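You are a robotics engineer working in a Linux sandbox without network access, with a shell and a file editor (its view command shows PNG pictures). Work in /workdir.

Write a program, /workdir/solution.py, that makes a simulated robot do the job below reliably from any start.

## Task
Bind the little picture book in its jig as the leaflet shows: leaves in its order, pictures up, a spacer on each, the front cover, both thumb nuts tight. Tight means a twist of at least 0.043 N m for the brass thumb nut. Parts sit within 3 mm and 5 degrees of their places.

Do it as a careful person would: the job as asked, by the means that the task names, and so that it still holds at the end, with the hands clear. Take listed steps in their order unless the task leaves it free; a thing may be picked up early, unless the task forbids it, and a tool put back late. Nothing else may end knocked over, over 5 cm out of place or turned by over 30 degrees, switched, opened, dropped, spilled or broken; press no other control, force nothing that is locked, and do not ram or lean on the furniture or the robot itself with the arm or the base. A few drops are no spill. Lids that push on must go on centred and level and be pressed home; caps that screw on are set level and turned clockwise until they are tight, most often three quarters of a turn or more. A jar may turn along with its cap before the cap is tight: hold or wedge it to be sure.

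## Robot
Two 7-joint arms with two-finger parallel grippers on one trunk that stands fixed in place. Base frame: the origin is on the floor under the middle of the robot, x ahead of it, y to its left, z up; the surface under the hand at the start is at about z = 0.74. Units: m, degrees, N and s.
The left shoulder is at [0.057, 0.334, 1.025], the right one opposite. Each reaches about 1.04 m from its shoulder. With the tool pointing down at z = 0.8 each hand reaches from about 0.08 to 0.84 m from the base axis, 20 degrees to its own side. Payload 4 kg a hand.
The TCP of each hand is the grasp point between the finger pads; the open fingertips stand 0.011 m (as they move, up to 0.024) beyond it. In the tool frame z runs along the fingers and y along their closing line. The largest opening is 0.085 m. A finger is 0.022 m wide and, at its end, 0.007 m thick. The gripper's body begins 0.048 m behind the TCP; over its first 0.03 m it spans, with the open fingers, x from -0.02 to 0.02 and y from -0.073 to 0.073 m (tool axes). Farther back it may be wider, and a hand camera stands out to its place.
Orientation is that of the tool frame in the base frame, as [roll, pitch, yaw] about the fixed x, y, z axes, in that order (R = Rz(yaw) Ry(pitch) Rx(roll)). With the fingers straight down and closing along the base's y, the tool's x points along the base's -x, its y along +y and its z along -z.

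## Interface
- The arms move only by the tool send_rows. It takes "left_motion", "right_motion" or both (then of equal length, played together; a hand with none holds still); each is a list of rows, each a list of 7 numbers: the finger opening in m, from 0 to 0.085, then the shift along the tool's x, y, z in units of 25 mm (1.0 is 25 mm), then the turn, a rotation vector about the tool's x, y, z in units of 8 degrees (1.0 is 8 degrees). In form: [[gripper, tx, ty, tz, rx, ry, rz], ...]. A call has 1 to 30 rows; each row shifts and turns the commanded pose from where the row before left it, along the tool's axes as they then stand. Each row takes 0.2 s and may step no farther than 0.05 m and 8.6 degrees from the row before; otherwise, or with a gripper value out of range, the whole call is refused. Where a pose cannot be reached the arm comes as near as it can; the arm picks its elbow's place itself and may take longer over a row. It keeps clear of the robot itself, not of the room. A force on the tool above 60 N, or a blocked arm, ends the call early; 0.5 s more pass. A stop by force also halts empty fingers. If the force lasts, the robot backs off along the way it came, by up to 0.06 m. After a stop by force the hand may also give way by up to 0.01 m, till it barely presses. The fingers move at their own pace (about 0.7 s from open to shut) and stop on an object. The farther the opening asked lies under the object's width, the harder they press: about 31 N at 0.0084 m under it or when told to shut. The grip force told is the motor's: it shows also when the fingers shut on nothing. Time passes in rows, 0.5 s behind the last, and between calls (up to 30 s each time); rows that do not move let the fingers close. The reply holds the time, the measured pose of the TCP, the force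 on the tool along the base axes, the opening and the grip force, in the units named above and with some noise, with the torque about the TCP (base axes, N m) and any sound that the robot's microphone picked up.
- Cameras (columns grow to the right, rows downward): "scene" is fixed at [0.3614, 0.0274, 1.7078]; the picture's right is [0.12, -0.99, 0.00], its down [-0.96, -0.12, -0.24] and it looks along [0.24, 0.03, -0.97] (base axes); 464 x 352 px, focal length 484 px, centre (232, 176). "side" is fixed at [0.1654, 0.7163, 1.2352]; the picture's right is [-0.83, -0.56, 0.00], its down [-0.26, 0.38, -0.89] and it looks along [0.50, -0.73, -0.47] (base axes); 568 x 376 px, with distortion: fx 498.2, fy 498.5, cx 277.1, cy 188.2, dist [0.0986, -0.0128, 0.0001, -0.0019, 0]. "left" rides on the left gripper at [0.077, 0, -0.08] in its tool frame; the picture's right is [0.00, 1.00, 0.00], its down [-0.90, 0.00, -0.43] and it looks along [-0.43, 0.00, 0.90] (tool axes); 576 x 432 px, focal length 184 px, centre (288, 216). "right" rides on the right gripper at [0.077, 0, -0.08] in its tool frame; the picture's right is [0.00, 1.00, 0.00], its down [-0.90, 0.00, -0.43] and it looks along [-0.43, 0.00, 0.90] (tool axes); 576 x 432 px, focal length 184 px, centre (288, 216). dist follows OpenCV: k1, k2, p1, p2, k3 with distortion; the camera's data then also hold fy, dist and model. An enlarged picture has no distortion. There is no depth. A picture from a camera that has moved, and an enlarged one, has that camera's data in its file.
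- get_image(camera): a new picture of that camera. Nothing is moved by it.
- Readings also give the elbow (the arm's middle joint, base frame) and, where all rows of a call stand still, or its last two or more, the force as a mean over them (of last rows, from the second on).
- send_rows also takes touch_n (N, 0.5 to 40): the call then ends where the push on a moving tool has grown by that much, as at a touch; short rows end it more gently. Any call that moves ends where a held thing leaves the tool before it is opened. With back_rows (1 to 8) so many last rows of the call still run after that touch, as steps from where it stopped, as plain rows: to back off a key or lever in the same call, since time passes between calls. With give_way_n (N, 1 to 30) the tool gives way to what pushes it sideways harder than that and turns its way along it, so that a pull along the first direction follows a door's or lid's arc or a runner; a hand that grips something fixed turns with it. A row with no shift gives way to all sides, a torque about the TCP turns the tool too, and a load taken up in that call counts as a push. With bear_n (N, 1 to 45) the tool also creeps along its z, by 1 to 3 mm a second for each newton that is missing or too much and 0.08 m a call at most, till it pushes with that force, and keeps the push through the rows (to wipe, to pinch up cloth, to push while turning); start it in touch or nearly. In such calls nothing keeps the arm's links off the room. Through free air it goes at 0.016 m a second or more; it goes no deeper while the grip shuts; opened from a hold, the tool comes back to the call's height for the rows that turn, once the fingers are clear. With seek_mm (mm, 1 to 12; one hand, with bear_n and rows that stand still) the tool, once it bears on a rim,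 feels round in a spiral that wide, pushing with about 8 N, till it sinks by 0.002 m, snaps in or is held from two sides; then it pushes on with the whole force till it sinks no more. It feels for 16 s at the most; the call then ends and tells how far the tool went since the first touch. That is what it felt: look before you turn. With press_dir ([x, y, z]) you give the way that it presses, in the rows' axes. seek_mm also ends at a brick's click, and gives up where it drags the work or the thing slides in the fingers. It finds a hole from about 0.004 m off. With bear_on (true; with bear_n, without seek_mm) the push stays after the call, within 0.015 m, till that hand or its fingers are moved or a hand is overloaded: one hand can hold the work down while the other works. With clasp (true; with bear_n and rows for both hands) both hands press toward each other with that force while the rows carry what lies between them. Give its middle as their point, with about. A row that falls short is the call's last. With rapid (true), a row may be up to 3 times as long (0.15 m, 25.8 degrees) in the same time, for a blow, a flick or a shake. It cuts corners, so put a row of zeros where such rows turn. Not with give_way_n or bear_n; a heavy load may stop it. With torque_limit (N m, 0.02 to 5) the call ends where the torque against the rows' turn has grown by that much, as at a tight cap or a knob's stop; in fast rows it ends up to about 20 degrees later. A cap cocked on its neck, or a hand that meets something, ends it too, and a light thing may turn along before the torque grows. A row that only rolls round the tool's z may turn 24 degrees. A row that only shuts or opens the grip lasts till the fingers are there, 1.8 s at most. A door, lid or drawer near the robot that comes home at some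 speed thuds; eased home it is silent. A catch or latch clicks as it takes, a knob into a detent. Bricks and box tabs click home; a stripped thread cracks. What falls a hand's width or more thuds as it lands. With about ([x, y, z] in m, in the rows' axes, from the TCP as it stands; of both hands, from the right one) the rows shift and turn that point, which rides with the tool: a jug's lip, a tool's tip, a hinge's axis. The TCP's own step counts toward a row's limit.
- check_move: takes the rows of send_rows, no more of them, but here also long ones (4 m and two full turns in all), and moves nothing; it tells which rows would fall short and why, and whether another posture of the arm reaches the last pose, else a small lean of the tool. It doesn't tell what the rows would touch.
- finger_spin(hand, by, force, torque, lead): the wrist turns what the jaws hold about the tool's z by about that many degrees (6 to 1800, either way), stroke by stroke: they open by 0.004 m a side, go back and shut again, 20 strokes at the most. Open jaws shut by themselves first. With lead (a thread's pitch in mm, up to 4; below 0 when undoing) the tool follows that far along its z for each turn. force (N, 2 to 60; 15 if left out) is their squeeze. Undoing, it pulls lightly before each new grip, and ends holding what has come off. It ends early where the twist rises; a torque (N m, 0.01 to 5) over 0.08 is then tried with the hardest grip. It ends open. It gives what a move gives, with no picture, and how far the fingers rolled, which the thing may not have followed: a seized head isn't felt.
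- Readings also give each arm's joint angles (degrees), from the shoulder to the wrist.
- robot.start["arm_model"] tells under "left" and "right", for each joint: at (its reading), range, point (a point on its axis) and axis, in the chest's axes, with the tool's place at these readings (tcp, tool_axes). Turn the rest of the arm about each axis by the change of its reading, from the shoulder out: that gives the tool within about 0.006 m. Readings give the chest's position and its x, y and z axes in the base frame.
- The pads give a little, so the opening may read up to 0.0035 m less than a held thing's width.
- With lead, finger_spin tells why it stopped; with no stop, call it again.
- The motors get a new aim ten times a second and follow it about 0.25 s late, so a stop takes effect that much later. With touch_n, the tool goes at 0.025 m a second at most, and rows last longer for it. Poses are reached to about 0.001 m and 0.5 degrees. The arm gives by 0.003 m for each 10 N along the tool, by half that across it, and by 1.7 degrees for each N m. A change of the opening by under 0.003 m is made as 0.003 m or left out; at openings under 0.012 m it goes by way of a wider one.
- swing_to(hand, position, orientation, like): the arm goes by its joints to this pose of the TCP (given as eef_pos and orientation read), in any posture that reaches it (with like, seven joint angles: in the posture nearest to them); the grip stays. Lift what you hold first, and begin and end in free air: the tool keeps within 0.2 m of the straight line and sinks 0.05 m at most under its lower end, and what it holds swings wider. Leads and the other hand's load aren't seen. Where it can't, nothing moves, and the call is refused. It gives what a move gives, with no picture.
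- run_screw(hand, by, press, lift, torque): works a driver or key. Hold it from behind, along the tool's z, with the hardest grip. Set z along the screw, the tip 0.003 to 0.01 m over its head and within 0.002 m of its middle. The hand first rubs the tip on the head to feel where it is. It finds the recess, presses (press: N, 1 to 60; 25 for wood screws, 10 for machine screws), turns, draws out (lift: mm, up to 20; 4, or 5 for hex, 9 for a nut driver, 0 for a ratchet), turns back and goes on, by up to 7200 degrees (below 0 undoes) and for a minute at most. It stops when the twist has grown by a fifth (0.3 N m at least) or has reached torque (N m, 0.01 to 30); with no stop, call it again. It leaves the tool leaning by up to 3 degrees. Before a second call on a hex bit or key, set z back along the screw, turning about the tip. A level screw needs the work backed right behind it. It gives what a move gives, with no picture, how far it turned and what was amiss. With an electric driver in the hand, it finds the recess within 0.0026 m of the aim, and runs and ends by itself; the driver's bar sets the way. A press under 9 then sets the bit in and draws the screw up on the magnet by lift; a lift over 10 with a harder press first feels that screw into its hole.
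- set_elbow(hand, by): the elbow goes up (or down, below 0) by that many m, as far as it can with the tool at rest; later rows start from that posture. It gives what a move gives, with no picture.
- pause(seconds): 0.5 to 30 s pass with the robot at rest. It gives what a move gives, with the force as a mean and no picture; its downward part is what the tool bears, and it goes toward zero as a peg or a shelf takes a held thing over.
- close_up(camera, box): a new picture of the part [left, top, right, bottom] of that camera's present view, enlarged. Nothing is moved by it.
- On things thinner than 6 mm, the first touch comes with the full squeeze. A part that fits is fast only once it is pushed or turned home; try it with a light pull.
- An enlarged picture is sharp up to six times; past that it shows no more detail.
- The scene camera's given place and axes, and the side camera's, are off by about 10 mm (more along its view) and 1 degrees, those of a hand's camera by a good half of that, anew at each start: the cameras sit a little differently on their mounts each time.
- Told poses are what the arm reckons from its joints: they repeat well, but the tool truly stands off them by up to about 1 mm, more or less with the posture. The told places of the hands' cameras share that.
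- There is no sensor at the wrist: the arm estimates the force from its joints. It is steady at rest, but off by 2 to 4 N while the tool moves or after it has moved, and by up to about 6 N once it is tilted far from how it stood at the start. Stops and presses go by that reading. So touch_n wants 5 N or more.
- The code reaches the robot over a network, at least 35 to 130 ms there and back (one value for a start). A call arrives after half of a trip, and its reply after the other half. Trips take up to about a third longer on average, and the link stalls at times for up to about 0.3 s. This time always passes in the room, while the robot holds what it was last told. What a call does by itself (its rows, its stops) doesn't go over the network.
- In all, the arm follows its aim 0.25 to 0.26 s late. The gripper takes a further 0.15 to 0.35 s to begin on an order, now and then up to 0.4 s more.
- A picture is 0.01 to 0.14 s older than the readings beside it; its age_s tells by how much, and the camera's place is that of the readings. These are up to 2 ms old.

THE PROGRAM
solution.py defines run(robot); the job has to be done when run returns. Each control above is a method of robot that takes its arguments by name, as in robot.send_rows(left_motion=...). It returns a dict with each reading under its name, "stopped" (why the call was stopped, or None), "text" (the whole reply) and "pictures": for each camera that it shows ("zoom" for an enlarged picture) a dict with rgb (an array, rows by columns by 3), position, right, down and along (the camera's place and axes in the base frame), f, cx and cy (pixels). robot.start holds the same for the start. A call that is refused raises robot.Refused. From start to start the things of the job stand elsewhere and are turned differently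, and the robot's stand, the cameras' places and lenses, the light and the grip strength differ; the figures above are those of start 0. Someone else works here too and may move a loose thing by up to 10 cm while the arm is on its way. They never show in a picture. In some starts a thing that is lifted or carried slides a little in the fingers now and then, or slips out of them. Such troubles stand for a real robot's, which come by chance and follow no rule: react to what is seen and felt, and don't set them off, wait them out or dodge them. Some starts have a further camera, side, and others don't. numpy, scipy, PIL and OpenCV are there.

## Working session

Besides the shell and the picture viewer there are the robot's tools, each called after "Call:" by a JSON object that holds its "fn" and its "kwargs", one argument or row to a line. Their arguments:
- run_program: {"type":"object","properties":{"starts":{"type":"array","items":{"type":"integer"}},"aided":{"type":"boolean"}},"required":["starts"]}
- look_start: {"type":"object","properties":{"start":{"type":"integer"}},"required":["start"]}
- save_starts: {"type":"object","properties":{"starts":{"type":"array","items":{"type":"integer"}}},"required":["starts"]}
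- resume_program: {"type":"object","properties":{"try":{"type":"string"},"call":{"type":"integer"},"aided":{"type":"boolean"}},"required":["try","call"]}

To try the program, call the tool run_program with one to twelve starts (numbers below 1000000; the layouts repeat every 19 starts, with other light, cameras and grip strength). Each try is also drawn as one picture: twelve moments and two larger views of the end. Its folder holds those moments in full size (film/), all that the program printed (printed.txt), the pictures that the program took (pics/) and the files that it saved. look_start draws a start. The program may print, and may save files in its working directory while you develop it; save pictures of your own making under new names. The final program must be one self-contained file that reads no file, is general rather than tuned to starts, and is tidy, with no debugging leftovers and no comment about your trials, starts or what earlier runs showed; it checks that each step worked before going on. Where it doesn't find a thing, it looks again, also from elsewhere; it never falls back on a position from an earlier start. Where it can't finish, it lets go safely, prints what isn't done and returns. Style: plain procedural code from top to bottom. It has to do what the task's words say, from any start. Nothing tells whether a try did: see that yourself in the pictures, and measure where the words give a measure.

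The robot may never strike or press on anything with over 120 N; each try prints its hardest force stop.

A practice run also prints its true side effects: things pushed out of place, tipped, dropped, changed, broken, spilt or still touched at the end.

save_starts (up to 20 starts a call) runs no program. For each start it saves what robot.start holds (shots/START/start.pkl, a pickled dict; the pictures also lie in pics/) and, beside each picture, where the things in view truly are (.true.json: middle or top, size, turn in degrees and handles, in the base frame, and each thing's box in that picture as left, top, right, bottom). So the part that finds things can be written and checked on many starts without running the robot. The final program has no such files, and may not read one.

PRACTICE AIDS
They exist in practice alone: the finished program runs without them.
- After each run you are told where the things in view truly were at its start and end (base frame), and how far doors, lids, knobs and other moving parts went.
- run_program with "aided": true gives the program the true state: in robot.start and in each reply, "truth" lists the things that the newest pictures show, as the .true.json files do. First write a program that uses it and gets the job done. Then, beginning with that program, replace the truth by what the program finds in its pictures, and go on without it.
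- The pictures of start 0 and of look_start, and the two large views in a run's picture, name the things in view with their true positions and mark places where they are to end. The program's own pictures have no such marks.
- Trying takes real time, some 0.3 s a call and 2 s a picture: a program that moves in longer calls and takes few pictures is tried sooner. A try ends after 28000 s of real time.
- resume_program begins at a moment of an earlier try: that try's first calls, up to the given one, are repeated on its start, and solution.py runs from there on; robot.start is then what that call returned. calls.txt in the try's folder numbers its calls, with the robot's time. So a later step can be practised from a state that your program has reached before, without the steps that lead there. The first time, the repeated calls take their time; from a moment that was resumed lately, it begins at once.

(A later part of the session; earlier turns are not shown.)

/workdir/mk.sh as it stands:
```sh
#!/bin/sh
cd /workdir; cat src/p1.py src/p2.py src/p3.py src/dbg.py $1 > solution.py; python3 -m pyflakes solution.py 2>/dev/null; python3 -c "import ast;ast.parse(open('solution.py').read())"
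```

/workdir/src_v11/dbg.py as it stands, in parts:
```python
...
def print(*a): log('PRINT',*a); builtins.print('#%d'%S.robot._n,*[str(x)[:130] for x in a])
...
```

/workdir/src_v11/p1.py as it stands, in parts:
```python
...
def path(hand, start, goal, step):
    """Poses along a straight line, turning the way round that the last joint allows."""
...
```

View /workdir/v/a.png

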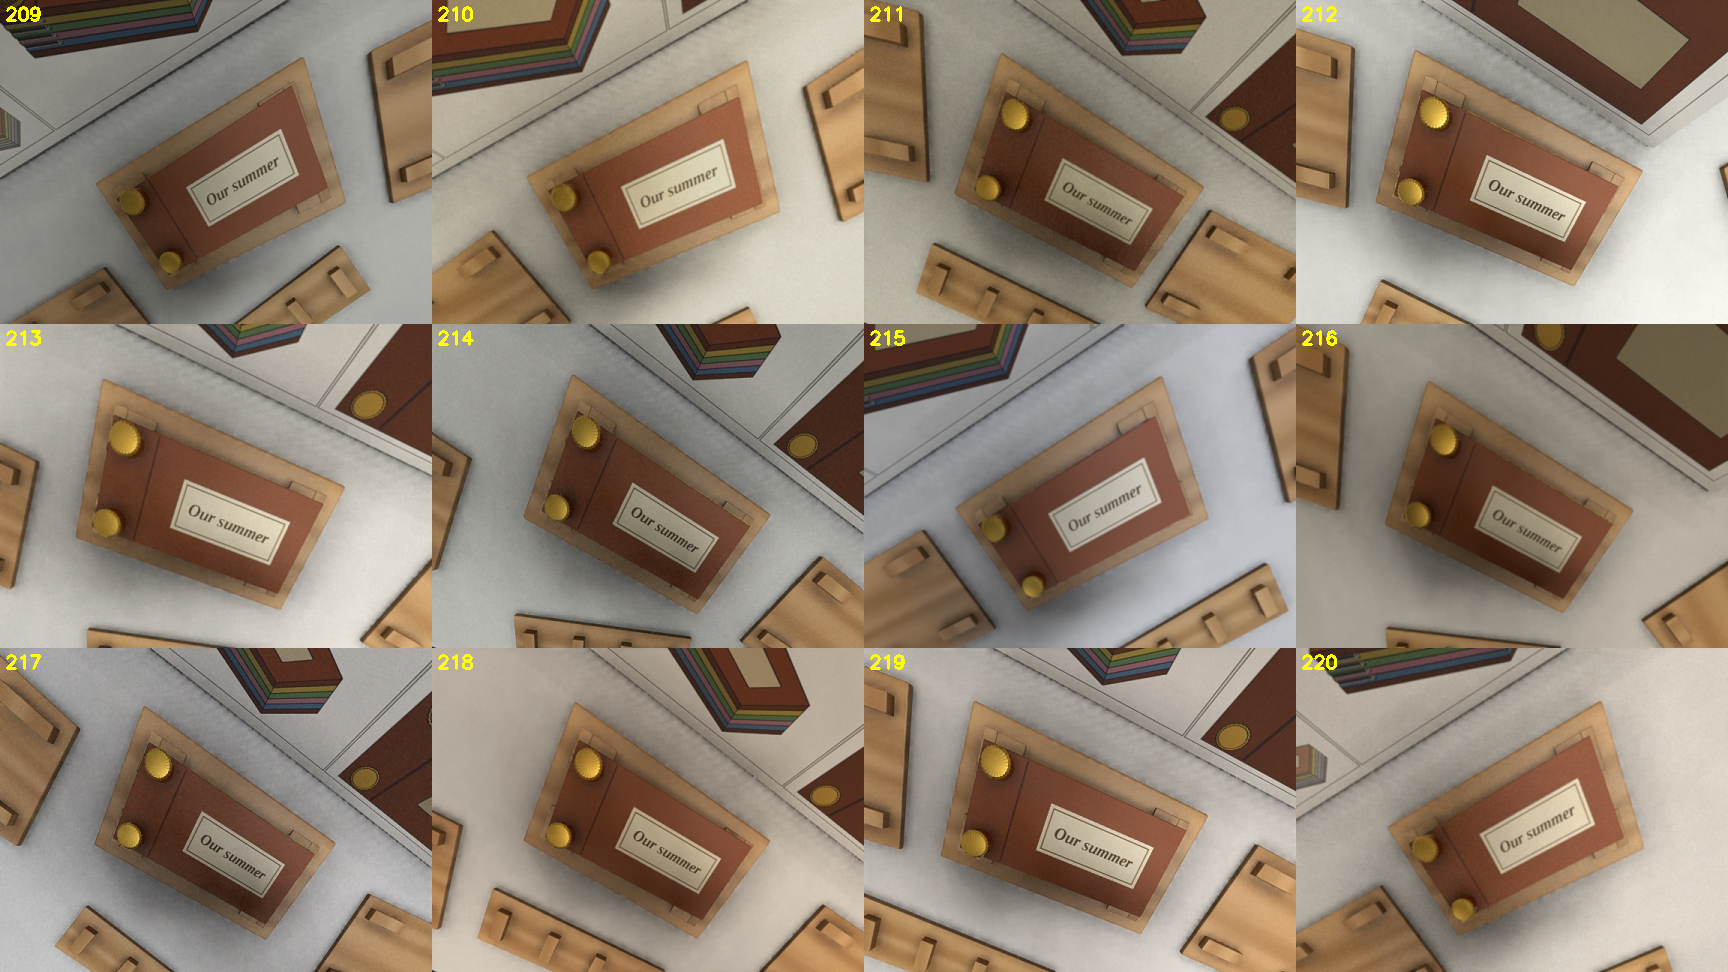

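Call:
{"fn": "run_program", "kwargs": {
  "starts": [221,222,223,224,225,226,227,4817,31906,70253,408112,913377]
}}

```text
start 221: the program ran to its end; ended at 928 s after 525 calls; force stops 0; side effects: none; picture: runs/059_start221/film.png
truly, at the start (base frame, m): blue picture leaf middle [0.646, 0.043, 0.756], turned 2.0 degrees; card spacer middle [0.528, 0.005, 0.755], turned -98.0 degrees; pink picture leaf middle [0.655, -0.33, 0.756], turned 0.0 degrees; card spacer middle [0.522, -0.039, 0.755], turned -98.0 degrees; green picture leaf middle [0.64, 0.203, 0.756], turned 2.0 degrees; card spacer middle [0.516, -0.083, 0.755], turned -98.0 degrees; yellow picture leaf middle [0.643, 0.123, 0.756], turned 2.0 degrees; card spacer middle [0.51, -0.126, 0.755], turned -98.0 degrees; front cover middle [0.655, -0.25, 0.756], turned 0.0 degrees; brass thumb nut middle [0.57, -0.183, 0.746], turned 96.0 degrees; brass thumb nut middle [0.481, -0.203, 0.746], turned -125.0 degrees; blue pen barrel middle [0.518, -0.523, 0.794], turned -90.0 degrees; red pen barrel middle [0.56, -0.523, 0.794], turned -90.0 degrees; short leaf rest middle [0.655, -0.29, 0.747], turned -90.0 degrees; purple pen barrel middle [0.602, -0.523, 0.794], turned -90.0 degrees; spacer rest middle [0.519, -0.061, 0.747], turned -98.0 degrees
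truly, at the end (base frame, m): blue picture leaf middle [0.661, -0.11, 0.764], turned -89.0 degrees; card spacer middle [0.66, -0.063, 0.769], turned -89.0 degrees; pink picture leaf middle [0.661, -0.11, 0.769], turned -89.0 degrees; card spacer middle [0.66, -0.063, 0.765], turned -89.0 degrees; green picture leaf middle [0.661, -0.11, 0.773], turned -90.0 degrees; card spacer middle [0.66, -0.063, 0.774], turned -90.0 degrees; yellow picture leaf middle [0.661, -0.11, 0.777], turned -89.0 degrees; card spacer middle [0.661, -0.063, 0.778], turned -90.0 degrees; front cover middle [0.661, -0.11, 0.782], turned -89.0 degrees; brass thumb nut middle [0.64, -0.063, 0.79], turned 150.0 degrees; brass thumb nut middle [0.68, -0.063, 0.79], turned -78.0 degrees; blue tape gun middle [0.479, 0.389, 0.769], turned 10.0 degrees; blue pen barrel middle [0.518, -0.523, 0.794], turned -90.0 degrees; red pen refill middle [0.518, -0.569, 0.806], turned -90.0 degrees; red pen barrel middle [0.56, -0.523, 0.794], turned -90.0 degrees; brown carton right bottom flap middle [0.36, 0.605, 0.744], turned to -0.0 degrees (shut 90.0, open 0.0)
truly, parts that move: brown carton right bottom flap turns from 90 (shut) to 0 (open) degrees: -0 at the start, -0 to -0 on the way, -0 at the end
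The book is bound and both thumb nuts are tight.

start 222: the program ran to its end; ended at 932 s after 534 calls; force stops 0; side effects: none; picture: runs/059_start222/film.png
truly, at the start (base frame, m): blue picture leaf middle [0.544, 0.184, 0.756], turned -2.0 degrees; card spacer middle [0.478, 0.117, 0.755], turned -89.0 degrees; pink picture leaf middle [0.592, -0.177, 0.756], turned -2.0 degrees; card spacer middle [0.478, 0.073, 0.755], turned -89.0 degrees; green picture leaf middle [0.55, 0.344, 0.756], turned -2.0 degrees; card spacer middle [0.479, 0.029, 0.755], turned -89.0 degrees; yellow picture leaf middle [0.547, 0.264, 0.756], turned -2.0 degrees; card spacer middle [0.48, -0.015, 0.755], turned -89.0 degrees; front cover middle [0.595, -0.097, 0.756], turned -2.0 degrees; brass thumb nut middle [0.471, -0.085, 0.746], turned 101.0 degrees; brass thumb nut middle [0.435, -0.102, 0.746], turned -16.0 degrees; long leaf rest middle [0.547, 0.264, 0.747], turned -92.0 degrees; short leaf rest middle [0.594, -0.137, 0.747], turned -92.0 degrees; red pen barrel middle [0.51, -0.373, 0.794], turned -90.0 degrees; purple pen barrel middle [0.552, -0.373, 0.794], turned -90.0 degrees; blue pen barrel middle [0.468, -0.373, 0.794], turned -90.0 degrees
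truly, at the end (base frame, m): blue picture leaf middle [0.611, 0.041, 0.764], turned -90.0 degrees; card spacer middle [0.61, 0.087, 0.778], turned -89.0 degrees; pink picture leaf middle [0.61, 0.041, 0.769], turned -90.0 degrees; card spacer middle [0.611, 0.088, 0.774], turned -89.0 degrees; green picture leaf middle [0.611, 0.041, 0.773], turned -89.0 degrees; card spacer middle [0.611, 0.088, 0.769], turned -90.0 degrees; yellow picture leaf middle [0.611, 0.041, 0.777], turned -89.0 degrees; card spacer middle [0.61, 0.087, 0.765], turned -90.0 degrees; front cover middle [0.611, 0.04, 0.782], turned -89.0 degrees; brass thumb nut middle [0.59, 0.088, 0.79], turned 146.0 degrees; brass thumb nut middle [0.63, 0.088, 0.79], turned 29.0 degrees; red pen refill middle [0.468, -0.419, 0.806], turned -90.0 degrees; blue pen barrel middle [0.468, -0.373, 0.794], turned -90.0 degrees; black pen refill middle [0.51, -0.419, 0.806], turned -90.0 degrees; red pen barrel middle [0.51, -0.373, 0.794], turned -90.0 degrees; green pen refill middle [0.552, -0.419, 0.806], turned -90.0 degrees
Setback: the left hand was stopped: stopped in row 12 (left hand): the held thing left the tool; the commanded pose is now the measured one
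The book is bound and both thumb nuts are tight.

start 223: the program ran to its end; ended at 1026 s after 565 calls; force stops 0; side effects: none; picture: runs/059_start223/film.png
truly, at the start (base frame, m): blue picture leaf middle [0.517, 0.133, 0.756], turned 0.0 degrees; card spacer middle [0.491, 0.06, 0.755], turned -81.0 degrees; pink picture leaf middle [0.603, -0.228, 0.756], turned 13.0 degrees; card spacer middle [0.498, 0.016, 0.755], turned -81.0 degrees; green picture leaf middle [0.518, 0.293, 0.756], turned 0.0 degrees; card spacer middle [0.505, -0.027, 0.755], turned -81.0 degrees; yellow picture leaf middle [0.517, 0.213, 0.756], turned 0.0 degrees; card spacer middle [0.512, -0.07, 0.755], turned -81.0 degrees; front cover middle [0.585, -0.15, 0.756], turned 13.0 degrees; brass thumb nut middle [0.46, -0.163, 0.746], turned 86.0 degrees; brass thumb nut middle [0.501, -0.257, 0.746], turned -15.0 degrees; long leaf rest middle [0.517, 0.213, 0.747], turned -90.0 degrees; spacer rest middle [0.501, -0.005, 0.747], turned -81.0 degrees; back cover middle [0.61, -0.01, 0.775], turned -90.0 degrees; binding jig middle [0.61, -0.01, 0.751], turned -90.0 degrees; binding leaflet middle [0.779, -0.01, 0.873], turned -90.0 degrees
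truly, at the end (base frame, m): blue picture leaf middle [0.612, -0.009, 0.764], turned -89.0 degrees; card spacer middle [0.611, 0.037, 0.778], turned -89.0 degrees; pink picture leaf middle [0.611, -0.01, 0.769], turned -89.0 degrees; card spacer middle [0.611, 0.038, 0.774], turned -89.0 degrees; green picture leaf middle [0.611, -0.009, 0.773], turned -89.0 degrees; card spacer middle [0.61, 0.037, 0.765], turned -89.0 degrees; yellow picture leaf middle [0.611, -0.01, 0.777], turned -89.0 degrees; card spacer middle [0.61, 0.038, 0.769], turned -90.0 degrees; front cover middle [0.611, -0.009, 0.782], turned -89.0 degrees; brass thumb nut middle [0.59, 0.037, 0.79], turned 136.0 degrees; brass thumb nut middle [0.63, 0.037, 0.79], turned 40.0 degrees; blue pen barrel middle [0.468, -0.423, 0.794], turned -90.0 degrees; red pen refill middle [0.468, -0.469, 0.806], turned -90.0 degrees; red pen barrel middle [0.51, -0.423, 0.794], turned -90.0 degrees; black pen refill middle [0.51, -0.469, 0.806], turned -90.0 degrees; blue tape gun middle [0.429, 0.489, 0.769], turned 10.0 degrees
Setback: the left hand was stopped: stopped in row 3 (left hand): the held thing left the tool; the commanded pose is now the measured one
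The book is bound and both thumb nuts are tight.

start 224: the program ran to its end; ended at 1202 s after 773 calls; force stops 0; side effects: none; picture: runs/059_start224/film.png
truly, at the start (base frame, m): blue picture leaf middle [0.678, 0.086, 0.756], turned -11.0 degrees; card spacer middle [0.651, -0.002, 0.755], turned -88.0 degrees; pink picture leaf middle [0.754, -0.283, 0.756], turned 10.0 degrees; card spacer middle [0.653, -0.046, 0.755], turned -88.0 degrees; green picture leaf middle [0.71, 0.243, 0.756], turned -11.0 degrees; card spacer middle [0.654, -0.09, 0.755], turned -88.0 degrees; yellow picture leaf middle [0.694, 0.164, 0.756], turned -11.0 degrees; card spacer middle [0.656, -0.134, 0.755], turned -88.0 degrees; front cover middle [0.74, -0.204, 0.756], turned 10.0 degrees; brass thumb nut middle [0.592, -0.13, 0.746], turned -169.0 degrees; brass thumb nut middle [0.638, -0.241, 0.746], turned 115.0 degrees; long leaf rest middle [0.694, 0.164, 0.747], turned -101.0 degrees; blue pen barrel middle [0.618, -0.473, 0.794], turned -90.0 degrees; red pen barrel middle [0.66, -0.473, 0.794], turned -90.0 degrees; red pen refill middle [0.618, -0.519, 0.806], turned -90.0 degrees; blue tape gun middle [0.579, 0.439, 0.769], turned 10.0 degrees
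truly, at the end (base frame, m): blue picture leaf middle [0.761, -0.062, 0.764], turned -90.0 degrees; card spacer middle [0.76, -0.016, 0.778], turned -91.0 degrees; pink picture leaf middle [0.761, -0.062, 0.769], turned -90.0 degrees; card spacer middle [0.76, -0.015, 0.769], turned -90.0 degrees; green picture leaf middle [0.76, -0.062, 0.773], turned -90.0 degrees; card spacer middle [0.761, -0.015, 0.765], turned -90.0 degrees; yellow picture leaf middle [0.761, -0.062, 0.777], turned -90.0 degrees; card spacer middle [0.761, -0.016, 0.774], turned -90.0 degrees; front cover middle [0.76, -0.062, 0.782], turned -91.0 degrees; brass thumb nut middle [0.741, -0.015, 0.79], turned -137.0 degrees; brass thumb nut middle [0.781, -0.015, 0.79], turned -179.0 degrees; blue tape gun middle [0.579, 0.439, 0.769], turned 10.0 degrees; blue pen barrel middle [0.618, -0.473, 0.794], turned -90.0 degrees; red pen refill middle [0.618, -0.519, 0.806], turned -90.0 degrees; red pen barrel middle [0.66, -0.473, 0.794], turned -90.0 degrees; brown carton right bottom flap middle [0.46, 0.655, 0.744], turned to -0.0 degrees (shut 90.0, open 0.0)
truly, parts that move: brown carton right bottom flap turns from 90 (shut) to 0 (open) degrees: -0 at the start, -0 to -0 on the way, -0 at the end
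Setback: the thumb nut stands too high
The book is bound and both thumb nuts are tight.

start 225: the program ran to its end; ended at 976 s after 510 calls; force stops 0; side effects: none; picture: runs/059_start225/film.png
truly, at the start (base frame, m): blue picture leaf middle [0.548, 0.125, 0.756], turned 1.0 degrees; card spacer middle [0.455, 0.055, 0.755], turned -73.0 degrees; pink picture leaf middle [0.599, -0.25, 0.756], turned -7.0 degrees; card spacer middle [0.467, 0.012, 0.755], turned -73.0 degrees; green picture leaf middle [0.546, 0.285, 0.756], turned 1.0 degrees; card spacer middle [0.48, -0.03, 0.755], turned -73.0 degrees; yellow picture leaf middle [0.547, 0.205, 0.756], turned 1.0 degrees; card spacer middle [0.493, -0.072, 0.755], turned -73.0 degrees; front cover middle [0.608, -0.171, 0.756], turned -7.0 degrees; brass thumb nut middle [0.522, -0.174, 0.746], turned 75.0 degrees; brass thumb nut middle [0.473, -0.234, 0.746], turned 110.0 degrees; short leaf rest middle [0.603, -0.21, 0.747], turned -97.0 degrees; back cover middle [0.61, -0.01, 0.775], turned -90.0 degrees; spacer rest middle [0.474, -0.009, 0.747], turned -73.0 degrees; red pen barrel middle [0.51, -0.423, 0.794], turned -90.0 degrees; binding jig middle [0.61, -0.01, 0.751], turned -90.0 degrees
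truly, at the end (base frame, m): blue picture leaf middle [0.611, -0.011, 0.764], turned -88.0 degrees; card spacer middle [0.61, 0.037, 0.778], turned -88.0 degrees; pink picture leaf middle [0.611, -0.011, 0.769], turned -88.0 degrees; card spacer middle [0.61, 0.036, 0.774], turned -89.0 degrees; green picture leaf middle [0.611, -0.011, 0.773], turned -89.0 degrees; card spacer middle [0.609, 0.036, 0.769], turned -88.0 degrees; yellow picture leaf middle [0.611, -0.011, 0.777], turned -89.0 degrees; card spacer middle [0.61, 0.037, 0.765], turned -88.0 degrees; front cover middle [0.61, -0.011, 0.782], turned -89.0 degrees; brass thumb nut middle [0.59, 0.036, 0.79], turned 137.0 degrees; brass thumb nut middle [0.63, 0.037, 0.79], turned 176.0 degrees; blue pen barrel middle [0.468, -0.423, 0.794], turned -90.0 degrees; red pen refill middle [0.468, -0.469, 0.806], turned -90.0 degrees; red pen barrel middle [0.51, -0.423, 0.794], turned -90.0 degrees; black pen refill middle [0.51, -0.469, 0.806], turned -90.0 degrees; blue tape gun middle [0.429, 0.489, 0.769], turned 10.0 degrees
The book is bound and both thumb nuts are tight.

start 226: the program ran to its end; ended at 966 s after 534 calls; force stops 0; side effects: none; picture: runs/059_start226/film.png
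truly, at the start (base frame, m): blue picture leaf middle [0.56, 0.131, 0.756], turned -13.0 degrees; card spacer middle [0.516, 0.054, 0.755], turned -104.0 degrees; pink picture leaf middle [0.597, -0.224, 0.756], turned -5.0 degrees; card spacer middle [0.505, 0.011, 0.755], turned -104.0 degrees; green picture leaf middle [0.597, 0.287, 0.756], turned -13.0 degrees; card spacer middle [0.494, -0.031, 0.755], turned -104.0 degrees; yellow picture leaf middle [0.578, 0.209, 0.756], turned -13.0 degrees; card spacer middle [0.483, -0.074, 0.755], turned -104.0 degrees; front cover middle [0.604, -0.145, 0.756], turned -5.0 degrees; brass thumb nut middle [0.492, -0.168, 0.746], turned -136.0 degrees; brass thumb nut middle [0.441, -0.186, 0.746], turned -136.0 degrees; short leaf rest middle [0.6, -0.185, 0.747], turned -95.0 degrees; red pen barrel middle [0.51, -0.423, 0.794], turned -90.0 degrees; blue pen barrel middle [0.468, -0.423, 0.794], turned -90.0 degrees; purple pen barrel middle [0.552, -0.423, 0.794], turned -90.0 degrees; black pen barrel middle [0.594, -0.423, 0.794], turned -90.0 degrees
truly, at the end (base frame, m): blue picture leaf middle [0.609, -0.009, 0.764], turned -90.0 degrees; card spacer middle [0.609, 0.038, 0.778], turned -90.0 degrees; pink picture leaf middle [0.609, -0.009, 0.769], turned -90.0 degrees; card spacer middle [0.61, 0.038, 0.765], turned -90.0 degrees; green picture leaf middle [0.609, -0.009, 0.773], turned -90.0 degrees; card spacer middle [0.609, 0.038, 0.769], turned -90.0 degrees; yellow picture leaf middle [0.609, -0.009, 0.777], turned -90.0 degrees; card spacer middle [0.61, 0.038, 0.774], turned -90.0 degrees; front cover middle [0.609, -0.009, 0.782], turned -90.0 degrees; brass thumb nut middle [0.589, 0.038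, 0.79], turned -81.0 degrees; brass thumb nut middle [0.629, 0.038, 0.79], turned -80.0 degrees; blue pen barrel middle [0.468, -0.423, 0.794], turned -90.0 degrees; red pen refill middle [0.468, -0.469, 0.806], turned -90.0 degrees; red pen barrel middle [0.51, -0.423, 0.794], turned -90.0 degrees; black pen refill middle [0.51, -0.469, 0.806], turned -90.0 degrees; blue tape gun middle [0.429, 0.489, 0.769], turned 10.0 degrees
The book is bound and both thumb nuts are tight.

start 227: the program ran to its end; ended at 918 s after 498 calls; force stops 0; side effects: none; picture: runs/059_start227/film.png
truly, at the start (base frame, m): blue picture leaf middle [0.578, 0.176, 0.756], turned 6.0 degrees; card spacer middle [0.465, 0.177, 0.755], turned -96.0 degrees; pink picture leaf middle [0.6, -0.172, 0.756], turned 6.0 degrees; card spacer middle [0.461, 0.134, 0.755], turned -96.0 degrees; green picture leaf middle [0.56, 0.335, 0.756], turned 6.0 degrees; card spacer middle [0.456, 0.09, 0.755], turned -96.0 degrees; yellow picture leaf middle [0.569, 0.255, 0.756], turned 6.0 degrees; card spacer middle [0.452, 0.046, 0.755], turned -96.0 degrees; front cover middle [0.593, -0.092, 0.756], turned 6.0 degrees; brass thumb nut middle [0.449, -0.004, 0.746], turned 71.0 degrees; brass thumb nut middle [0.488, -0.155, 0.746], turned 65.0 degrees; short leaf rest middle [0.596, -0.132, 0.747], turned -84.0 degrees; blue pen barrel middle [0.468, -0.373, 0.794], turned -90.0 degrees; red pen barrel middle [0.51, -0.373, 0.794], turned -90.0 degrees; long leaf rest middle [0.569, 0.255, 0.747], turned -84.0 degrees; purple pen barrel middle [0.552, -0.373, 0.794], turned -90.0 degrees
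truly, at the end (base frame, m): blue picture leaf middle [0.61, 0.04, 0.764], turned -89.0 degrees; card spacer middle [0.61, 0.087, 0.765], turned -89.0 degrees; pink picture leaf middle [0.61, 0.04, 0.769], turned -89.0 degrees; card spacer middle [0.61, 0.087, 0.774], turned -89.0 degrees; green picture leaf middle [0.611, 0.04, 0.773], turned -89.0 degrees; card spacer middle [0.61, 0.087, 0.778], turned -89.0 degrees; yellow picture leaf middle [0.611, 0.04, 0.777], turned -89.0 degrees; card spacer middle [0.61, 0.087, 0.769], turned -89.0 degrees; front cover middle [0.61, 0.04, 0.782], turned -89.0 degrees; brass thumb nut middle [0.59, 0.087, 0.79], turned 116.0 degrees; brass thumb nut middle [0.63, 0.087, 0.79], turned 109.0 degrees; red pen refill middle [0.468, -0.419, 0.806], turned -90.0 degrees; blue pen barrel middle [0.468, -0.373, 0.794], turned -90.0 degrees; black pen refill middle [0.51, -0.419, 0.806], turned -90.0 degrees; red pen barrel middle [0.51, -0.373, 0.794], turned -90.0 degrees; green pen refill middle [0.552, -0.419, 0.806], turned -90.0 degrees
The book is bound and both thumb nuts are tight.

start 4817: the program ran to its end; ended at 1143 s after 713 calls; force stops 0; side effects: none; picture: runs/059_start4817/film.png
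truly, at the start (base frame, m): blue picture leaf middle [0.7, 0.075, 0.756], turned 5.0 degrees; card spacer middle [0.583, 0.058, 0.755], turned -93.0 degrees; pink picture leaf middle [0.702, -0.286, 0.756], turned -2.0 degrees; card spacer middle [0.58, 0.014, 0.755], turned -93.0 degrees; green picture leaf middle [0.686, 0.235, 0.756], turned 5.0 degrees; card spacer middle [0.578, -0.03, 0.755], turned -93.0 degrees; yellow picture leaf middle [0.693, 0.155, 0.756], turned 5.0 degrees; card spacer middle [0.575, -0.074, 0.755], turned -93.0 degrees; front cover middle [0.705, -0.206, 0.756], turned -2.0 degrees; brass thumb nut middle [0.556, -0.116, 0.746], turned -55.0 degrees; brass thumb nut middle [0.572, -0.169, 0.746], turned 90.0 degrees; blue pen barrel middle [0.568, -0.473, 0.794], turned -90.0 degrees; red pen barrel middle [0.61, -0.473, 0.794], turned -90.0 degrees; red pen refill middle [0.568, -0.519, 0.806], turned -90.0 degrees; purple pen barrel middle [0.652, -0.473, 0.794], turned -90.0 degrees; black pen refill middle [0.61, -0.519, 0.806], turned -90.0 degrees
truly, at the end (base frame, m): blue picture leaf middle [0.71, -0.06, 0.764], turned -89.0 degrees; card spacer middle [0.71, -0.013, 0.778], turned -89.0 degrees; pink picture leaf middle [0.711, -0.059, 0.769], turned -89.0 degrees; card spacer middle [0.71, -0.013, 0.774], turned -89.0 degrees; green picture leaf middle [0.711, -0.059, 0.773], turned -89.0 degrees; card spacer middle [0.71, -0.013, 0.765], turned -89.0 degrees; yellow picture leaf middle [0.711, -0.059, 0.777], turned -89.0 degrees; card spacer middle [0.71, -0.013, 0.769], turned -89.0 degrees; front cover middle [0.711, -0.059, 0.782], turned -89.0 degrees; brass thumb nut middle [0.689, -0.013, 0.79], turned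 -1.0 degrees; brass thumb nut middle [0.729, -0.012, 0.79], turned 121.0 degrees; blue pen barrel middle [0.568, -0.473, 0.794], turned -90.0 degrees; blue tape gun middle [0.529, 0.439, 0.769], turned 10.0 degrees; red pen refill middle [0.568, -0.519, 0.806], turned -90.0 degrees; red pen barrel middle [0.61, -0.473, 0.794], turned -90.0 degrees; black pen refill middle [0.61, -0.519, 0.806], turned -90.0 degrees
Setback: the right hand was stopped: stopped in row 3 (right hand): the held thing left the tool; the commanded pose is now the measured one
Setback: the right hand was stopped: stopped in row 2 (right hand): the held thing left the tool; the commanded pose is now the measured one
The book is bound and both thumb nuts are tight.

start 31906: the program ran to its end; ended at 966 s after 507 calls; force stops 0; side effects: none; picture: runs/059_start31906/film.png
truly, at the start (base frame, m): blue picture leaf middle [0.534, 0.143, 0.756], turned -4.0 degrees; card spacer middle [0.46, 0.027, 0.755], turned -69.0 degrees; pink picture leaf middle [0.6, -0.249, 0.756], turned -3.0 degrees; card spacer middle [0.476, -0.014, 0.755], turned -69.0 degrees; green picture leaf middle [0.544, 0.302, 0.756], turned -4.0 degrees; card spacer middle [0.493, -0.054, 0.755], turned -69.0 degrees; yellow picture leaf middle [0.539, 0.223, 0.756], turned -4.0 degrees; card spacer middle [0.509, -0.095, 0.755], turned -69.0 degrees; front cover middle [0.605, -0.169, 0.756], turned -3.0 degrees; brass thumb nut middle [0.488, -0.179, 0.746], turned 87.0 degrees; brass thumb nut middle [0.49, -0.267, 0.746], turned -156.0 degrees; long leaf rest middle [0.539, 0.223, 0.747], turned -94.0 degrees; blue pen barrel middle [0.468, -0.423, 0.794], turned -90.0 degrees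; red pen barrel middle [0.51, -0.423, 0.794], turned -90.0 degrees; purple pen barrel middle [0.552, -0.423, 0.794], turned -90.0 degrees; black pen barrel middle [0.594, -0.423, 0.794], turned -90.0 degrees
truly, at the end (base frame, m): blue picture leaf middle [0.612, -0.01, 0.764], turned -89.0 degrees; card spacer middle [0.611, 0.038, 0.774], turned -89.0 degrees; pink picture leaf middle [0.612, -0.01, 0.769], turned -89.0 degrees; card spacer middle [0.609, 0.037, 0.769], turned -89.0 degrees; green picture leaf middle [0.611, -0.009, 0.773], turned -89.0 degrees; card spacer middle [0.611, 0.037, 0.765], turned -89.0 degrees; yellow picture leaf middle [0.612, -0.009, 0.777], turned -88.0 degrees; card spacer middle [0.61, 0.037, 0.778], turned -88.0 degrees; front cover middle [0.611, -0.009, 0.782], turned -89.0 degrees; brass thumb nut middle [0.63, 0.038, 0.79], turned 141.0 degrees; brass thumb nut middle [0.59, 0.037, 0.79], turned -114.0 degrees; blue pen barrel middle [0.468, -0.423, 0.794], turned -90.0 degrees; red pen refill middle [0.468, -0.469, 0.806], turned -90.0 degrees; red pen barrel middle [0.51, -0.423, 0.794], turned -90.0 degrees; black pen refill middle [0.51, -0.469, 0.806], turned -90.0 degrees; blue tape gun middle [0.429, 0.489, 0.769], turned 10.0 degrees
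The book is bound and both thumb nuts are tight.

start 70253: the program ran to its end; ended at 1079 s after 655 calls; force stops 0; side effects: none; picture: runs/059_start70253/film.png
truly, at the start (base frame, m): blue picture leaf middle [0.7, 0.075, 0.756], turned 5.0 degrees; card spacer middle [0.583, 0.058, 0.755], turned -93.0 degrees; pink picture leaf middle [0.702, -0.286, 0.756], turned -2.0 degrees; card spacer middle [0.58, 0.014, 0.755], turned -93.0 degrees; green picture leaf middle [0.686, 0.235, 0.756], turned 5.0 degrees; card spacer middle [0.578, -0.03, 0.755], turned -93.0 degrees; yellow picture leaf middle [0.693, 0.155, 0.756], turned 5.0 degrees; card spacer middle [0.575, -0.074, 0.755], turned -93.0 degrees; front cover middle [0.705, -0.206, 0.756], turned -2.0 degrees; brass thumb nut middle [0.556, -0.116, 0.746], turned -55.0 degrees; brass thumb nut middle [0.572, -0.169, 0.746], turned 90.0 degrees; long leaf rest middle [0.693, 0.155, 0.747], turned -85.0 degrees; spacer rest middle [0.579, -0.008, 0.747], turned -93.0 degrees; blue pen barrel middle [0.568, -0.473, 0.794], turned -90.0 degrees; blue tape gun middle [0.529, 0.439, 0.769], turned 10.0 degrees; red pen barrel middle [0.61, -0.473, 0.794], turned -90.0 degrees
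truly, at the end (base frame, m): blue picture leaf middle [0.711, -0.06, 0.764], turned -90.0 degrees; card spacer middle [0.71, -0.014, 0.778], turned -90.0 degrees; pink picture leaf middle [0.71, -0.06, 0.769], turned -90.0 degrees; card spacer middle [0.711, -0.014, 0.774], turned -89.0 degrees; green picture leaf middle [0.71, -0.06, 0.773], turned -90.0 degrees; card spacer middle [0.711, -0.014, 0.765], turned -90.0 degrees; yellow picture leaf middle [0.711, -0.061, 0.777], turned -90.0 degrees; card spacer middle [0.711, -0.014, 0.77], turned -90.0 degrees; front cover middle [0.71, -0.06, 0.782], turned -90.0 degrees; brass thumb nut middle [0.69, -0.013, 0.79], turned 0.0 degrees; brass thumb nut middle [0.73, -0.013, 0.79], turned 123.0 degrees; blue pen barrel middle [0.568, -0.473, 0.794], turned -90.0 degrees; blue tape gun middle [0.529, 0.439, 0.769], turned 10.0 degrees; red pen refill middle [0.568, -0.519, 0.806], turned -90.0 degrees; red pen barrel middle [0.61, -0.473, 0.794], turned -90.0 degrees; black pen refill middle [0.61, -0.519, 0.806], turned -90.0 degrees
The book is bound and both thumb nuts are tight.

start 408112: the program ran to its end; ended at 942 s after 513 calls; force stops 0; side effects: none; picture: runs/059_start408112/film.png
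truly, at the start (base frame, m): blue picture leaf middle [0.627, 0.176, 0.756], turned 1.0 degrees; card spacer middle [0.494, 0.114, 0.755], turned -88.0 degrees; pink picture leaf middle [0.627, -0.223, 0.756], turned -5.0 degrees; card spacer middle [0.495, 0.07, 0.755], turned -88.0 degrees; green picture leaf middle [0.625, 0.336, 0.756], turned 1.0 degrees; card spacer middle [0.497, 0.026, 0.755], turned -88.0 degrees; yellow picture leaf middle [0.626, 0.256, 0.756], turned 1.0 degrees; card spacer middle [0.498, -0.018, 0.755], turned -88.0 degrees; front cover middle [0.634, -0.144, 0.756], turned -5.0 degrees; brass thumb nut middle [0.574, 0.01, 0.746], turned 115.0 degrees; brass thumb nut middle [0.516, -0.113, 0.746], turned 90.0 degrees; spacer rest middle [0.496, 0.048, 0.747], turned -88.0 degrees; long leaf rest middle [0.626, 0.256, 0.747], turned -89.0 degrees; blue pen barrel middle [0.518, -0.373, 0.794], turned -90.0 degrees; short leaf rest middle [0.631, -0.184, 0.747], turned -95.0 degrees; red pen barrel middle [0.56, -0.373, 0.794], turned -90.0 degrees
truly, at the end (base frame, m): blue picture leaf middle [0.66, 0.04, 0.764], turned -89.0 degrees; card spacer middle [0.66, 0.087, 0.774], turned -89.0 degrees; pink picture leaf middle [0.66, 0.04, 0.769], turned -89.0 degrees; card spacer middle [0.661, 0.087, 0.778], turned -90.0 degrees; green picture leaf middle [0.66, 0.04, 0.773], turned -90.0 degrees; card spacer middle [0.66, 0.087, 0.769], turned -90.0 degrees; yellow picture leaf middle [0.66, 0.04, 0.777], turned -90.0 degrees; card spacer middle [0.66, 0.087, 0.765], turned -89.0 degrees; front cover middle [0.66, 0.04, 0.782], turned -89.0 degrees; brass thumb nut middle [0.68, 0.087, 0.79], turned 159.0 degrees; brass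 thumb nut middle [0.64, 0.087, 0.79], turned 142.0 degrees; red pen refill middle [0.518, -0.419, 0.806], turned -90.0 degrees; blue pen barrel middle [0.518, -0.373, 0.794], turned -90.0 degrees; black pen refill middle [0.56, -0.419, 0.806], turned -90.0 degrees; red pen barrel middle [0.56, -0.373, 0.794], turned -90.0 degrees; blue tape gun middle [0.479, 0.539, 0.769], turned 10.0 degrees
The book is bound and both thumb nuts are tight.

start 913377: the program ran to its end; ended at 1428 s after 846 calls; force stops 0; side effects: none; picture: runs/059_start913377/film.png
truly, at the start (base frame, m): blue picture leaf middle [0.499, 0.136, 0.756], turned 3.0 degrees; card spacer middle [0.488, 0.062, 0.755], turned -89.0 degrees; pink picture leaf middle [0.593, -0.268, 0.756], turned 0.0 degrees; card spacer middle [0.489, 0.018, 0.755], turned -89.0 degrees; green picture leaf middle [0.492, 0.296, 0.756], turned 3.0 degrees; card spacer middle [0.49, -0.026, 0.755], turned -89.0 degrees; yellow picture leaf middle [0.495, 0.216, 0.756], turned 3.0 degrees; card spacer middle [0.491, -0.07, 0.755], turned -89.0 degrees; front cover middle [0.593, -0.188, 0.756], turned 0.0 degrees; brass thumb nut middle [0.465, -0.15, 0.746], turned 108.0 degrees; brass thumb nut middle [0.433, -0.083, 0.746], turned 139.0 degrees; long leaf rest middle [0.495, 0.216, 0.747], turned -87.0 degrees; spacer rest middle [0.49, -0.004, 0.747], turned -89.0 degrees; short leaf rest middle [0.593, -0.228, 0.747], turned -90.0 degrees; blue pen barrel middle [0.468, -0.423, 0.794], turned -90.0 degrees; red pen barrel middle [0.51, -0.423, 0.794], turned -90.0 degrees
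truly, at the end (base frame, m): blue picture leaf middle [0.611, -0.01, 0.764], turned -89.0 degrees; card spacer middle [0.61, 0.037, 0.778], turned -89.0 degrees; pink picture leaf middle [0.611, -0.01, 0.769], turned -89.0 degrees; card spacer middle [0.611, 0.037, 0.774], turned -90.0 degrees; green picture leaf middle [0.61, -0.01, 0.773], turned -90.0 degrees; card spacer middle [0.61, 0.037, 0.765], turned -89.0 degrees; yellow picture leaf middle [0.611, -0.01, 0.777], turned -90.0 degrees; card spacer middle [0.61, 0.037, 0.769], turned -89.0 degrees; front cover middle [0.611, -0.01, 0.782], turned -90.0 degrees; brass thumb nut middle [0.63, 0.037, 0.79], turned 162.0 degrees; brass thumb nut middle [0.59, 0.037, 0.79], turned -178.0 degrees; blue pen barrel middle [0.468, -0.423, 0.794], turned -90.0 degrees; red pen refill middle [0.468, -0.469, 0.806], turned -90.0 degrees; red pen barrel middle [0.51, -0.423, 0.794], turned -90.0 degrees; black pen refill middle [0.51, -0.469, 0.806], turned -90.0 degrees; blue tape gun middle [0.429, 0.489, 0.769], turned 10.0 degrees
The book is bound and both thumb nuts are tight.
```

```bash
cd /workdir && python3 - <<'E'
import cv2,glob,numpy as np,os
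fs=sorted(glob.glob('runs/059_start913377/pics/*zoom.png')); print(len(fs), len(glob.glob('runs/058_start218/pics/*zoom.png')))
sel=fs[::len(fs)//80+1]
ims=[]
for f in sel:
    im=cv2.resize(cv2.imread(f),(192,144),interpolation=cv2.INTER_AREA); cv2.putText(im,os.path.basename(f)[:3],(3,14),0,.5,(0,255,255),1); ims.append(im)
while len(ims)%9: ims.append(0*ims[0])
cv2.imwrite('v/a.png',np.vstack([np.hstack(ims[i:i+9]) for i in range(0,len(ims),9)]))
E
```

```text
262 185
```

View /workdir/v/a.png

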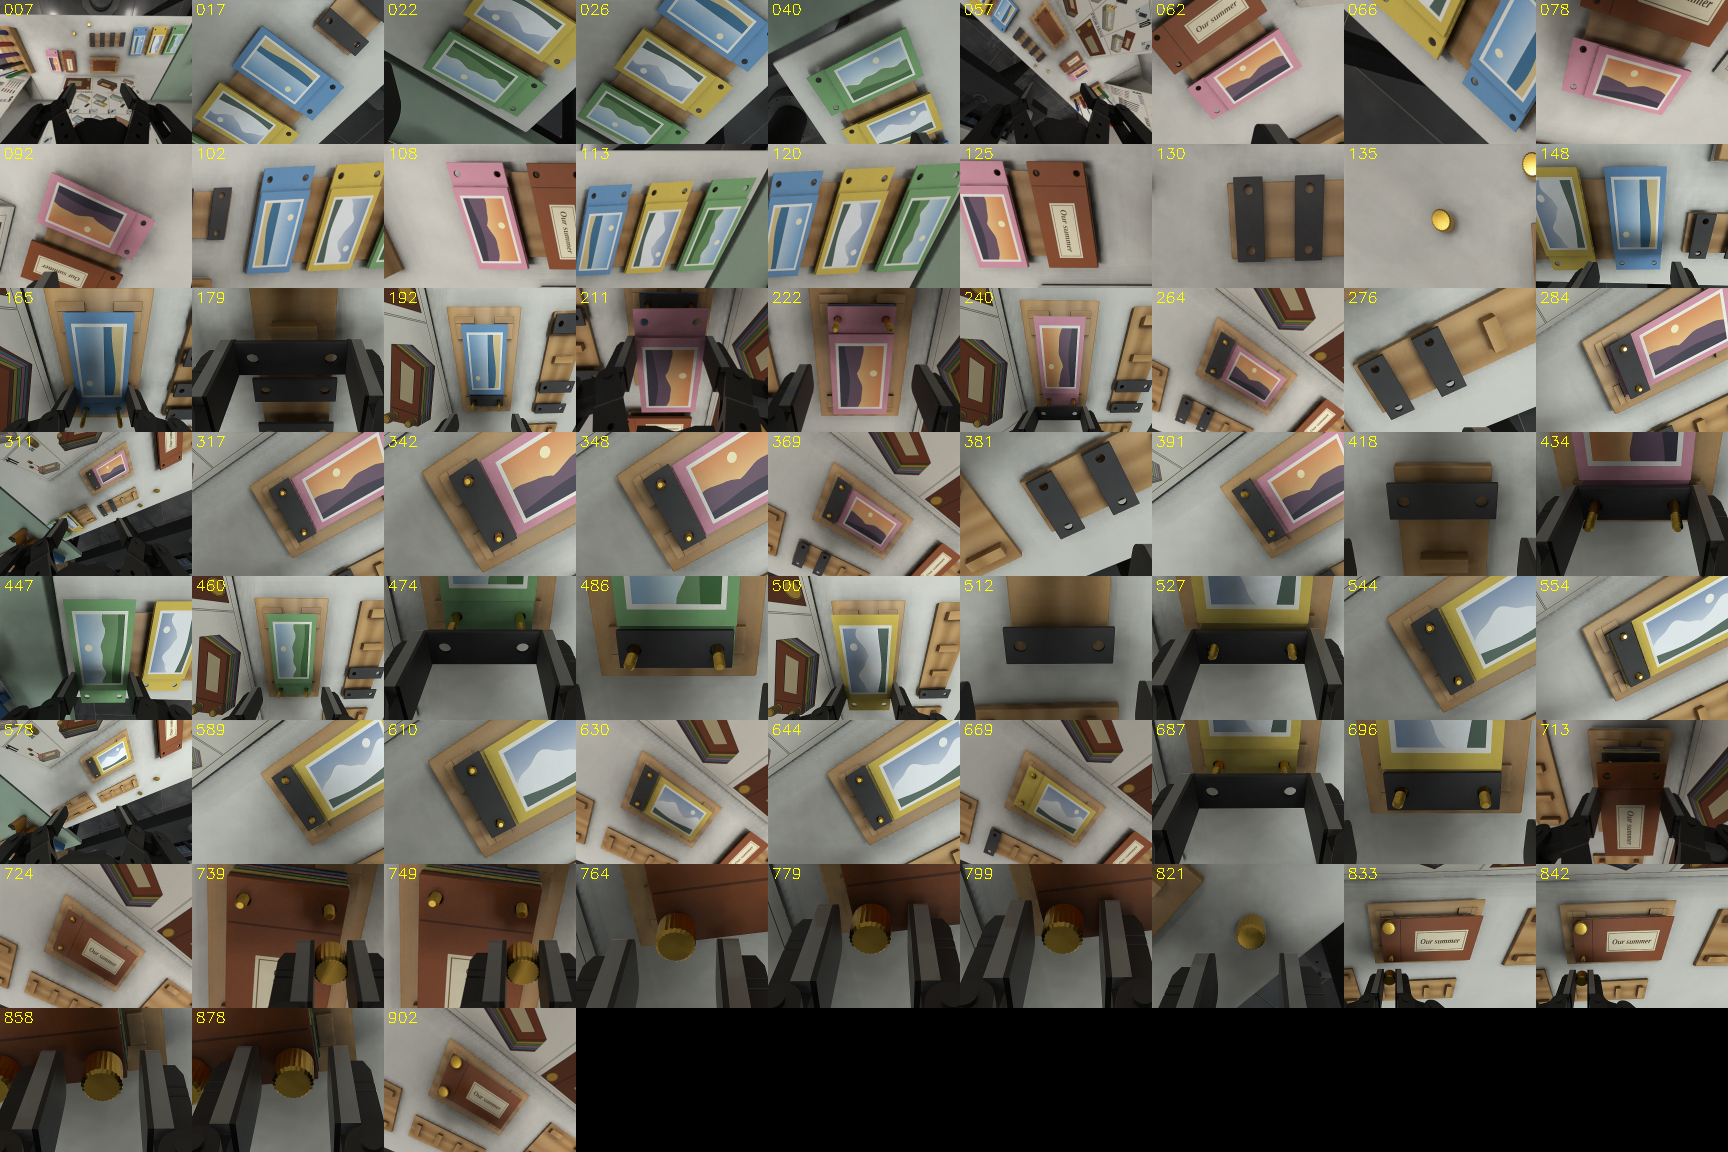

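```bash
cd /workdir && cp solution.py solution_final_058.py && ./mk.sh
```

```text
(no output)
```

Call:
{"fn": "run_program", "kwargs": {
  "starts": [913377,224]
}}

```text
start 913377: the program ran to its end; ended at 987 s after 511 calls; force stops 0; side effects: none; picture: runs/060_start913377/film.png
truly, at the start (base frame, m): blue picture leaf middle [0.499, 0.136, 0.756], turned 3.0 degrees; card spacer middle [0.488, 0.062, 0.755], turned -89.0 degrees; pink picture leaf middle [0.593, -0.268, 0.756], turned 0.0 degrees; card spacer middle [0.489, 0.018, 0.755], turned -89.0 degrees; green picture leaf middle [0.492, 0.296, 0.756], turned 3.0 degrees; card spacer middle [0.49, -0.026, 0.755], turned -89.0 degrees; yellow picture leaf middle [0.495, 0.216, 0.756], turned 3.0 degrees; card spacer middle [0.491, -0.07, 0.755], turned -89.0 degrees; front cover middle [0.593, -0.188, 0.756], turned 0.0 degrees; brass thumb nut middle [0.465, -0.15, 0.746], turned 108.0 degrees; brass thumb nut middle [0.433, -0.083, 0.746], turned 139.0 degrees; long leaf rest middle [0.495, 0.216, 0.747], turned -87.0 degrees; spacer rest middle [0.49, -0.004, 0.747], turned -89.0 degrees; short leaf rest middle [0.593, -0.228, 0.747], turned -90.0 degrees; blue pen barrel middle [0.468, -0.423, 0.794], turned -90.0 degrees; red pen barrel middle [0.51, -0.423, 0.794], turned -90.0 degrees
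truly, at the end (base frame, m): blue picture leaf middle [0.611, -0.009, 0.764], turned -90.0 degrees; card spacer middle [0.61, 0.038, 0.778], turned -90.0 degrees; pink picture leaf middle [0.61, -0.009, 0.769], turned -90.0 degrees; card spacer middle [0.61, 0.038, 0.774], turned -90.0 degrees; green picture leaf middle [0.61, -0.009, 0.773], turned -90.0 degrees; card spacer middle [0.61, 0.038, 0.769], turned -90.0 degrees; yellow picture leaf middle [0.61, -0.009, 0.777], turned -90.0 degrees; card spacer middle [0.611, 0.038, 0.765], turned -90.0 degrees; front cover middle [0.61, -0.009, 0.782], turned -90.0 degrees; brass thumb nut middle [0.63, 0.037, 0.79], turned 164.0 degrees; brass thumb nut middle [0.59, 0.037, 0.79], turned -179.0 degrees; blue pen barrel middle [0.468, -0.423, 0.794], turned -90.0 degrees; red pen refill middle [0.468, -0.469, 0.806], turned -90.0 degrees; red pen barrel middle [0.51, -0.423, 0.794], turned -90.0 degrees; black pen refill middle [0.51, -0.469, 0.806], turned -90.0 degrees; blue tape gun middle [0.429, 0.489, 0.769], turned 10.0 degrees
#510 The book is bound and both thumb nuts are tight.

start 224: the program ran to its end; ended at 1144 s after 745 calls; force stops 0; side effects: none; picture: runs/060_start224/film.png
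truly, at the start (base frame, m): blue picture leaf middle [0.678, 0.086, 0.756], turned -11.0 degrees; card spacer middle [0.651, -0.002, 0.755], turned -88.0 degrees; pink picture leaf middle [0.754, -0.283, 0.756], turned 10.0 degrees; card spacer middle [0.653, -0.046, 0.755], turned -88.0 degrees; green picture leaf middle [0.71, 0.243, 0.756], turned -11.0 degrees; card spacer middle [0.654, -0.09, 0.755], turned -88.0 degrees; yellow picture leaf middle [0.694, 0.164, 0.756], turned -11.0 degrees; card spacer middle [0.656, -0.134, 0.755], turned -88.0 degrees; front cover middle [0.74, -0.204, 0.756], turned 10.0 degrees; brass thumb nut middle [0.592, -0.13, 0.746], turned -169.0 degrees; brass thumb nut middle [0.638, -0.241, 0.746], turned 115.0 degrees; long leaf rest middle [0.694, 0.164, 0.747], turned -101.0 degrees; blue pen barrel middle [0.618, -0.473, 0.794], turned -90.0 degrees; red pen barrel middle [0.66, -0.473, 0.794], turned -90.0 degrees; red pen refill middle [0.618, -0.519, 0.806], turned -90.0 degrees; blue tape gun middle [0.579, 0.439, 0.769], turned 10.0 degrees
truly, at the end (base frame, m): blue picture leaf middle [0.759, -0.061, 0.764], turned -90.0 degrees; card spacer middle [0.759, -0.014, 0.765], turned -90.0 degrees; pink picture leaf middle [0.758, -0.061, 0.769], turned -91.0 degrees; card spacer middle [0.759, -0.014, 0.778], turned -91.0 degrees; green picture leaf middle [0.759, -0.061, 0.773], turned -90.0 degrees; card spacer middle [0.759, -0.015, 0.769], turned -90.0 degrees; yellow picture leaf middle [0.758, -0.061, 0.777], turned -91.0 degrees; card spacer middle [0.759, -0.015, 0.774], turned -90.0 degrees; front cover middle [0.759, -0.062, 0.782], turned -90.0 degrees; brass thumb nut middle [0.739, -0.014,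 0.79], turned -136.0 degrees; brass thumb nut middle [0.779, -0.014, 0.79], turned 179.0 degrees; blue tape gun middle [0.579, 0.439, 0.769], turned 10.0 degrees; blue pen barrel middle [0.618, -0.473, 0.794], turned -90.0 degrees; red pen refill middle [0.618, -0.519, 0.806], turned -90.0 degrees; red pen barrel middle [0.66, -0.473, 0.794], turned -90.0 degrees; brown carton right bottom flap middle [0.46, 0.655, 0.744], turned to -0.0 degrees (shut 90.0, open 0.0)
truly, parts that move: brown carton right bottom flap turns from 90 (shut) to 0 (open) degrees: -0 at the start, -0 to -0 on the way, -0 at the end
#744 The book is bound and both thumb nuts are tight.
```

```bash
cd /workdir && cp solution_final_058.py solution.py; ls runs/059_start913377/pics/ | grep png | sed 's/_zoom.png//' | awk '($1>238&&$1<270)||($1>430&&$1<445)||($1>520&&$1<548)||($1>685&&$1<700)' | tr '\n' ' '; python3 - <<'E'
import cv2,glob,numpy as np,os
fs={int(os.path.basename(f)[:3]):f for f in glob.glob('runs/059_start913377/pics/*zoom.png')}
ks=sorted(fs)
sel=[k for k in ks if 241<k<256][:3]+[k for k in ks if 525<k<536][:3]+[k for k in ks if 689<k<698][:3]
ims=[]
for k in sel:
    im=cv2.imread(fs[k]); im=np.clip(im*1.6,0,255).astype(np.uint8); cv2.putText(im,str(k),(3,20),0,.7,(0,255,255),2); ims.append(im)
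while len(ims)%3: ims.append(0*ims[0])
cv2.imwrite('v/a.png',np.vstack([np.hstack(ims[i:i+3]) for i in range(0,len(ims),3)]))
E
```

```text
239 240 245 256 257 264 434 437 438 441 522 523 527 530 531 538 544 547 687 688 692 695 696 
```

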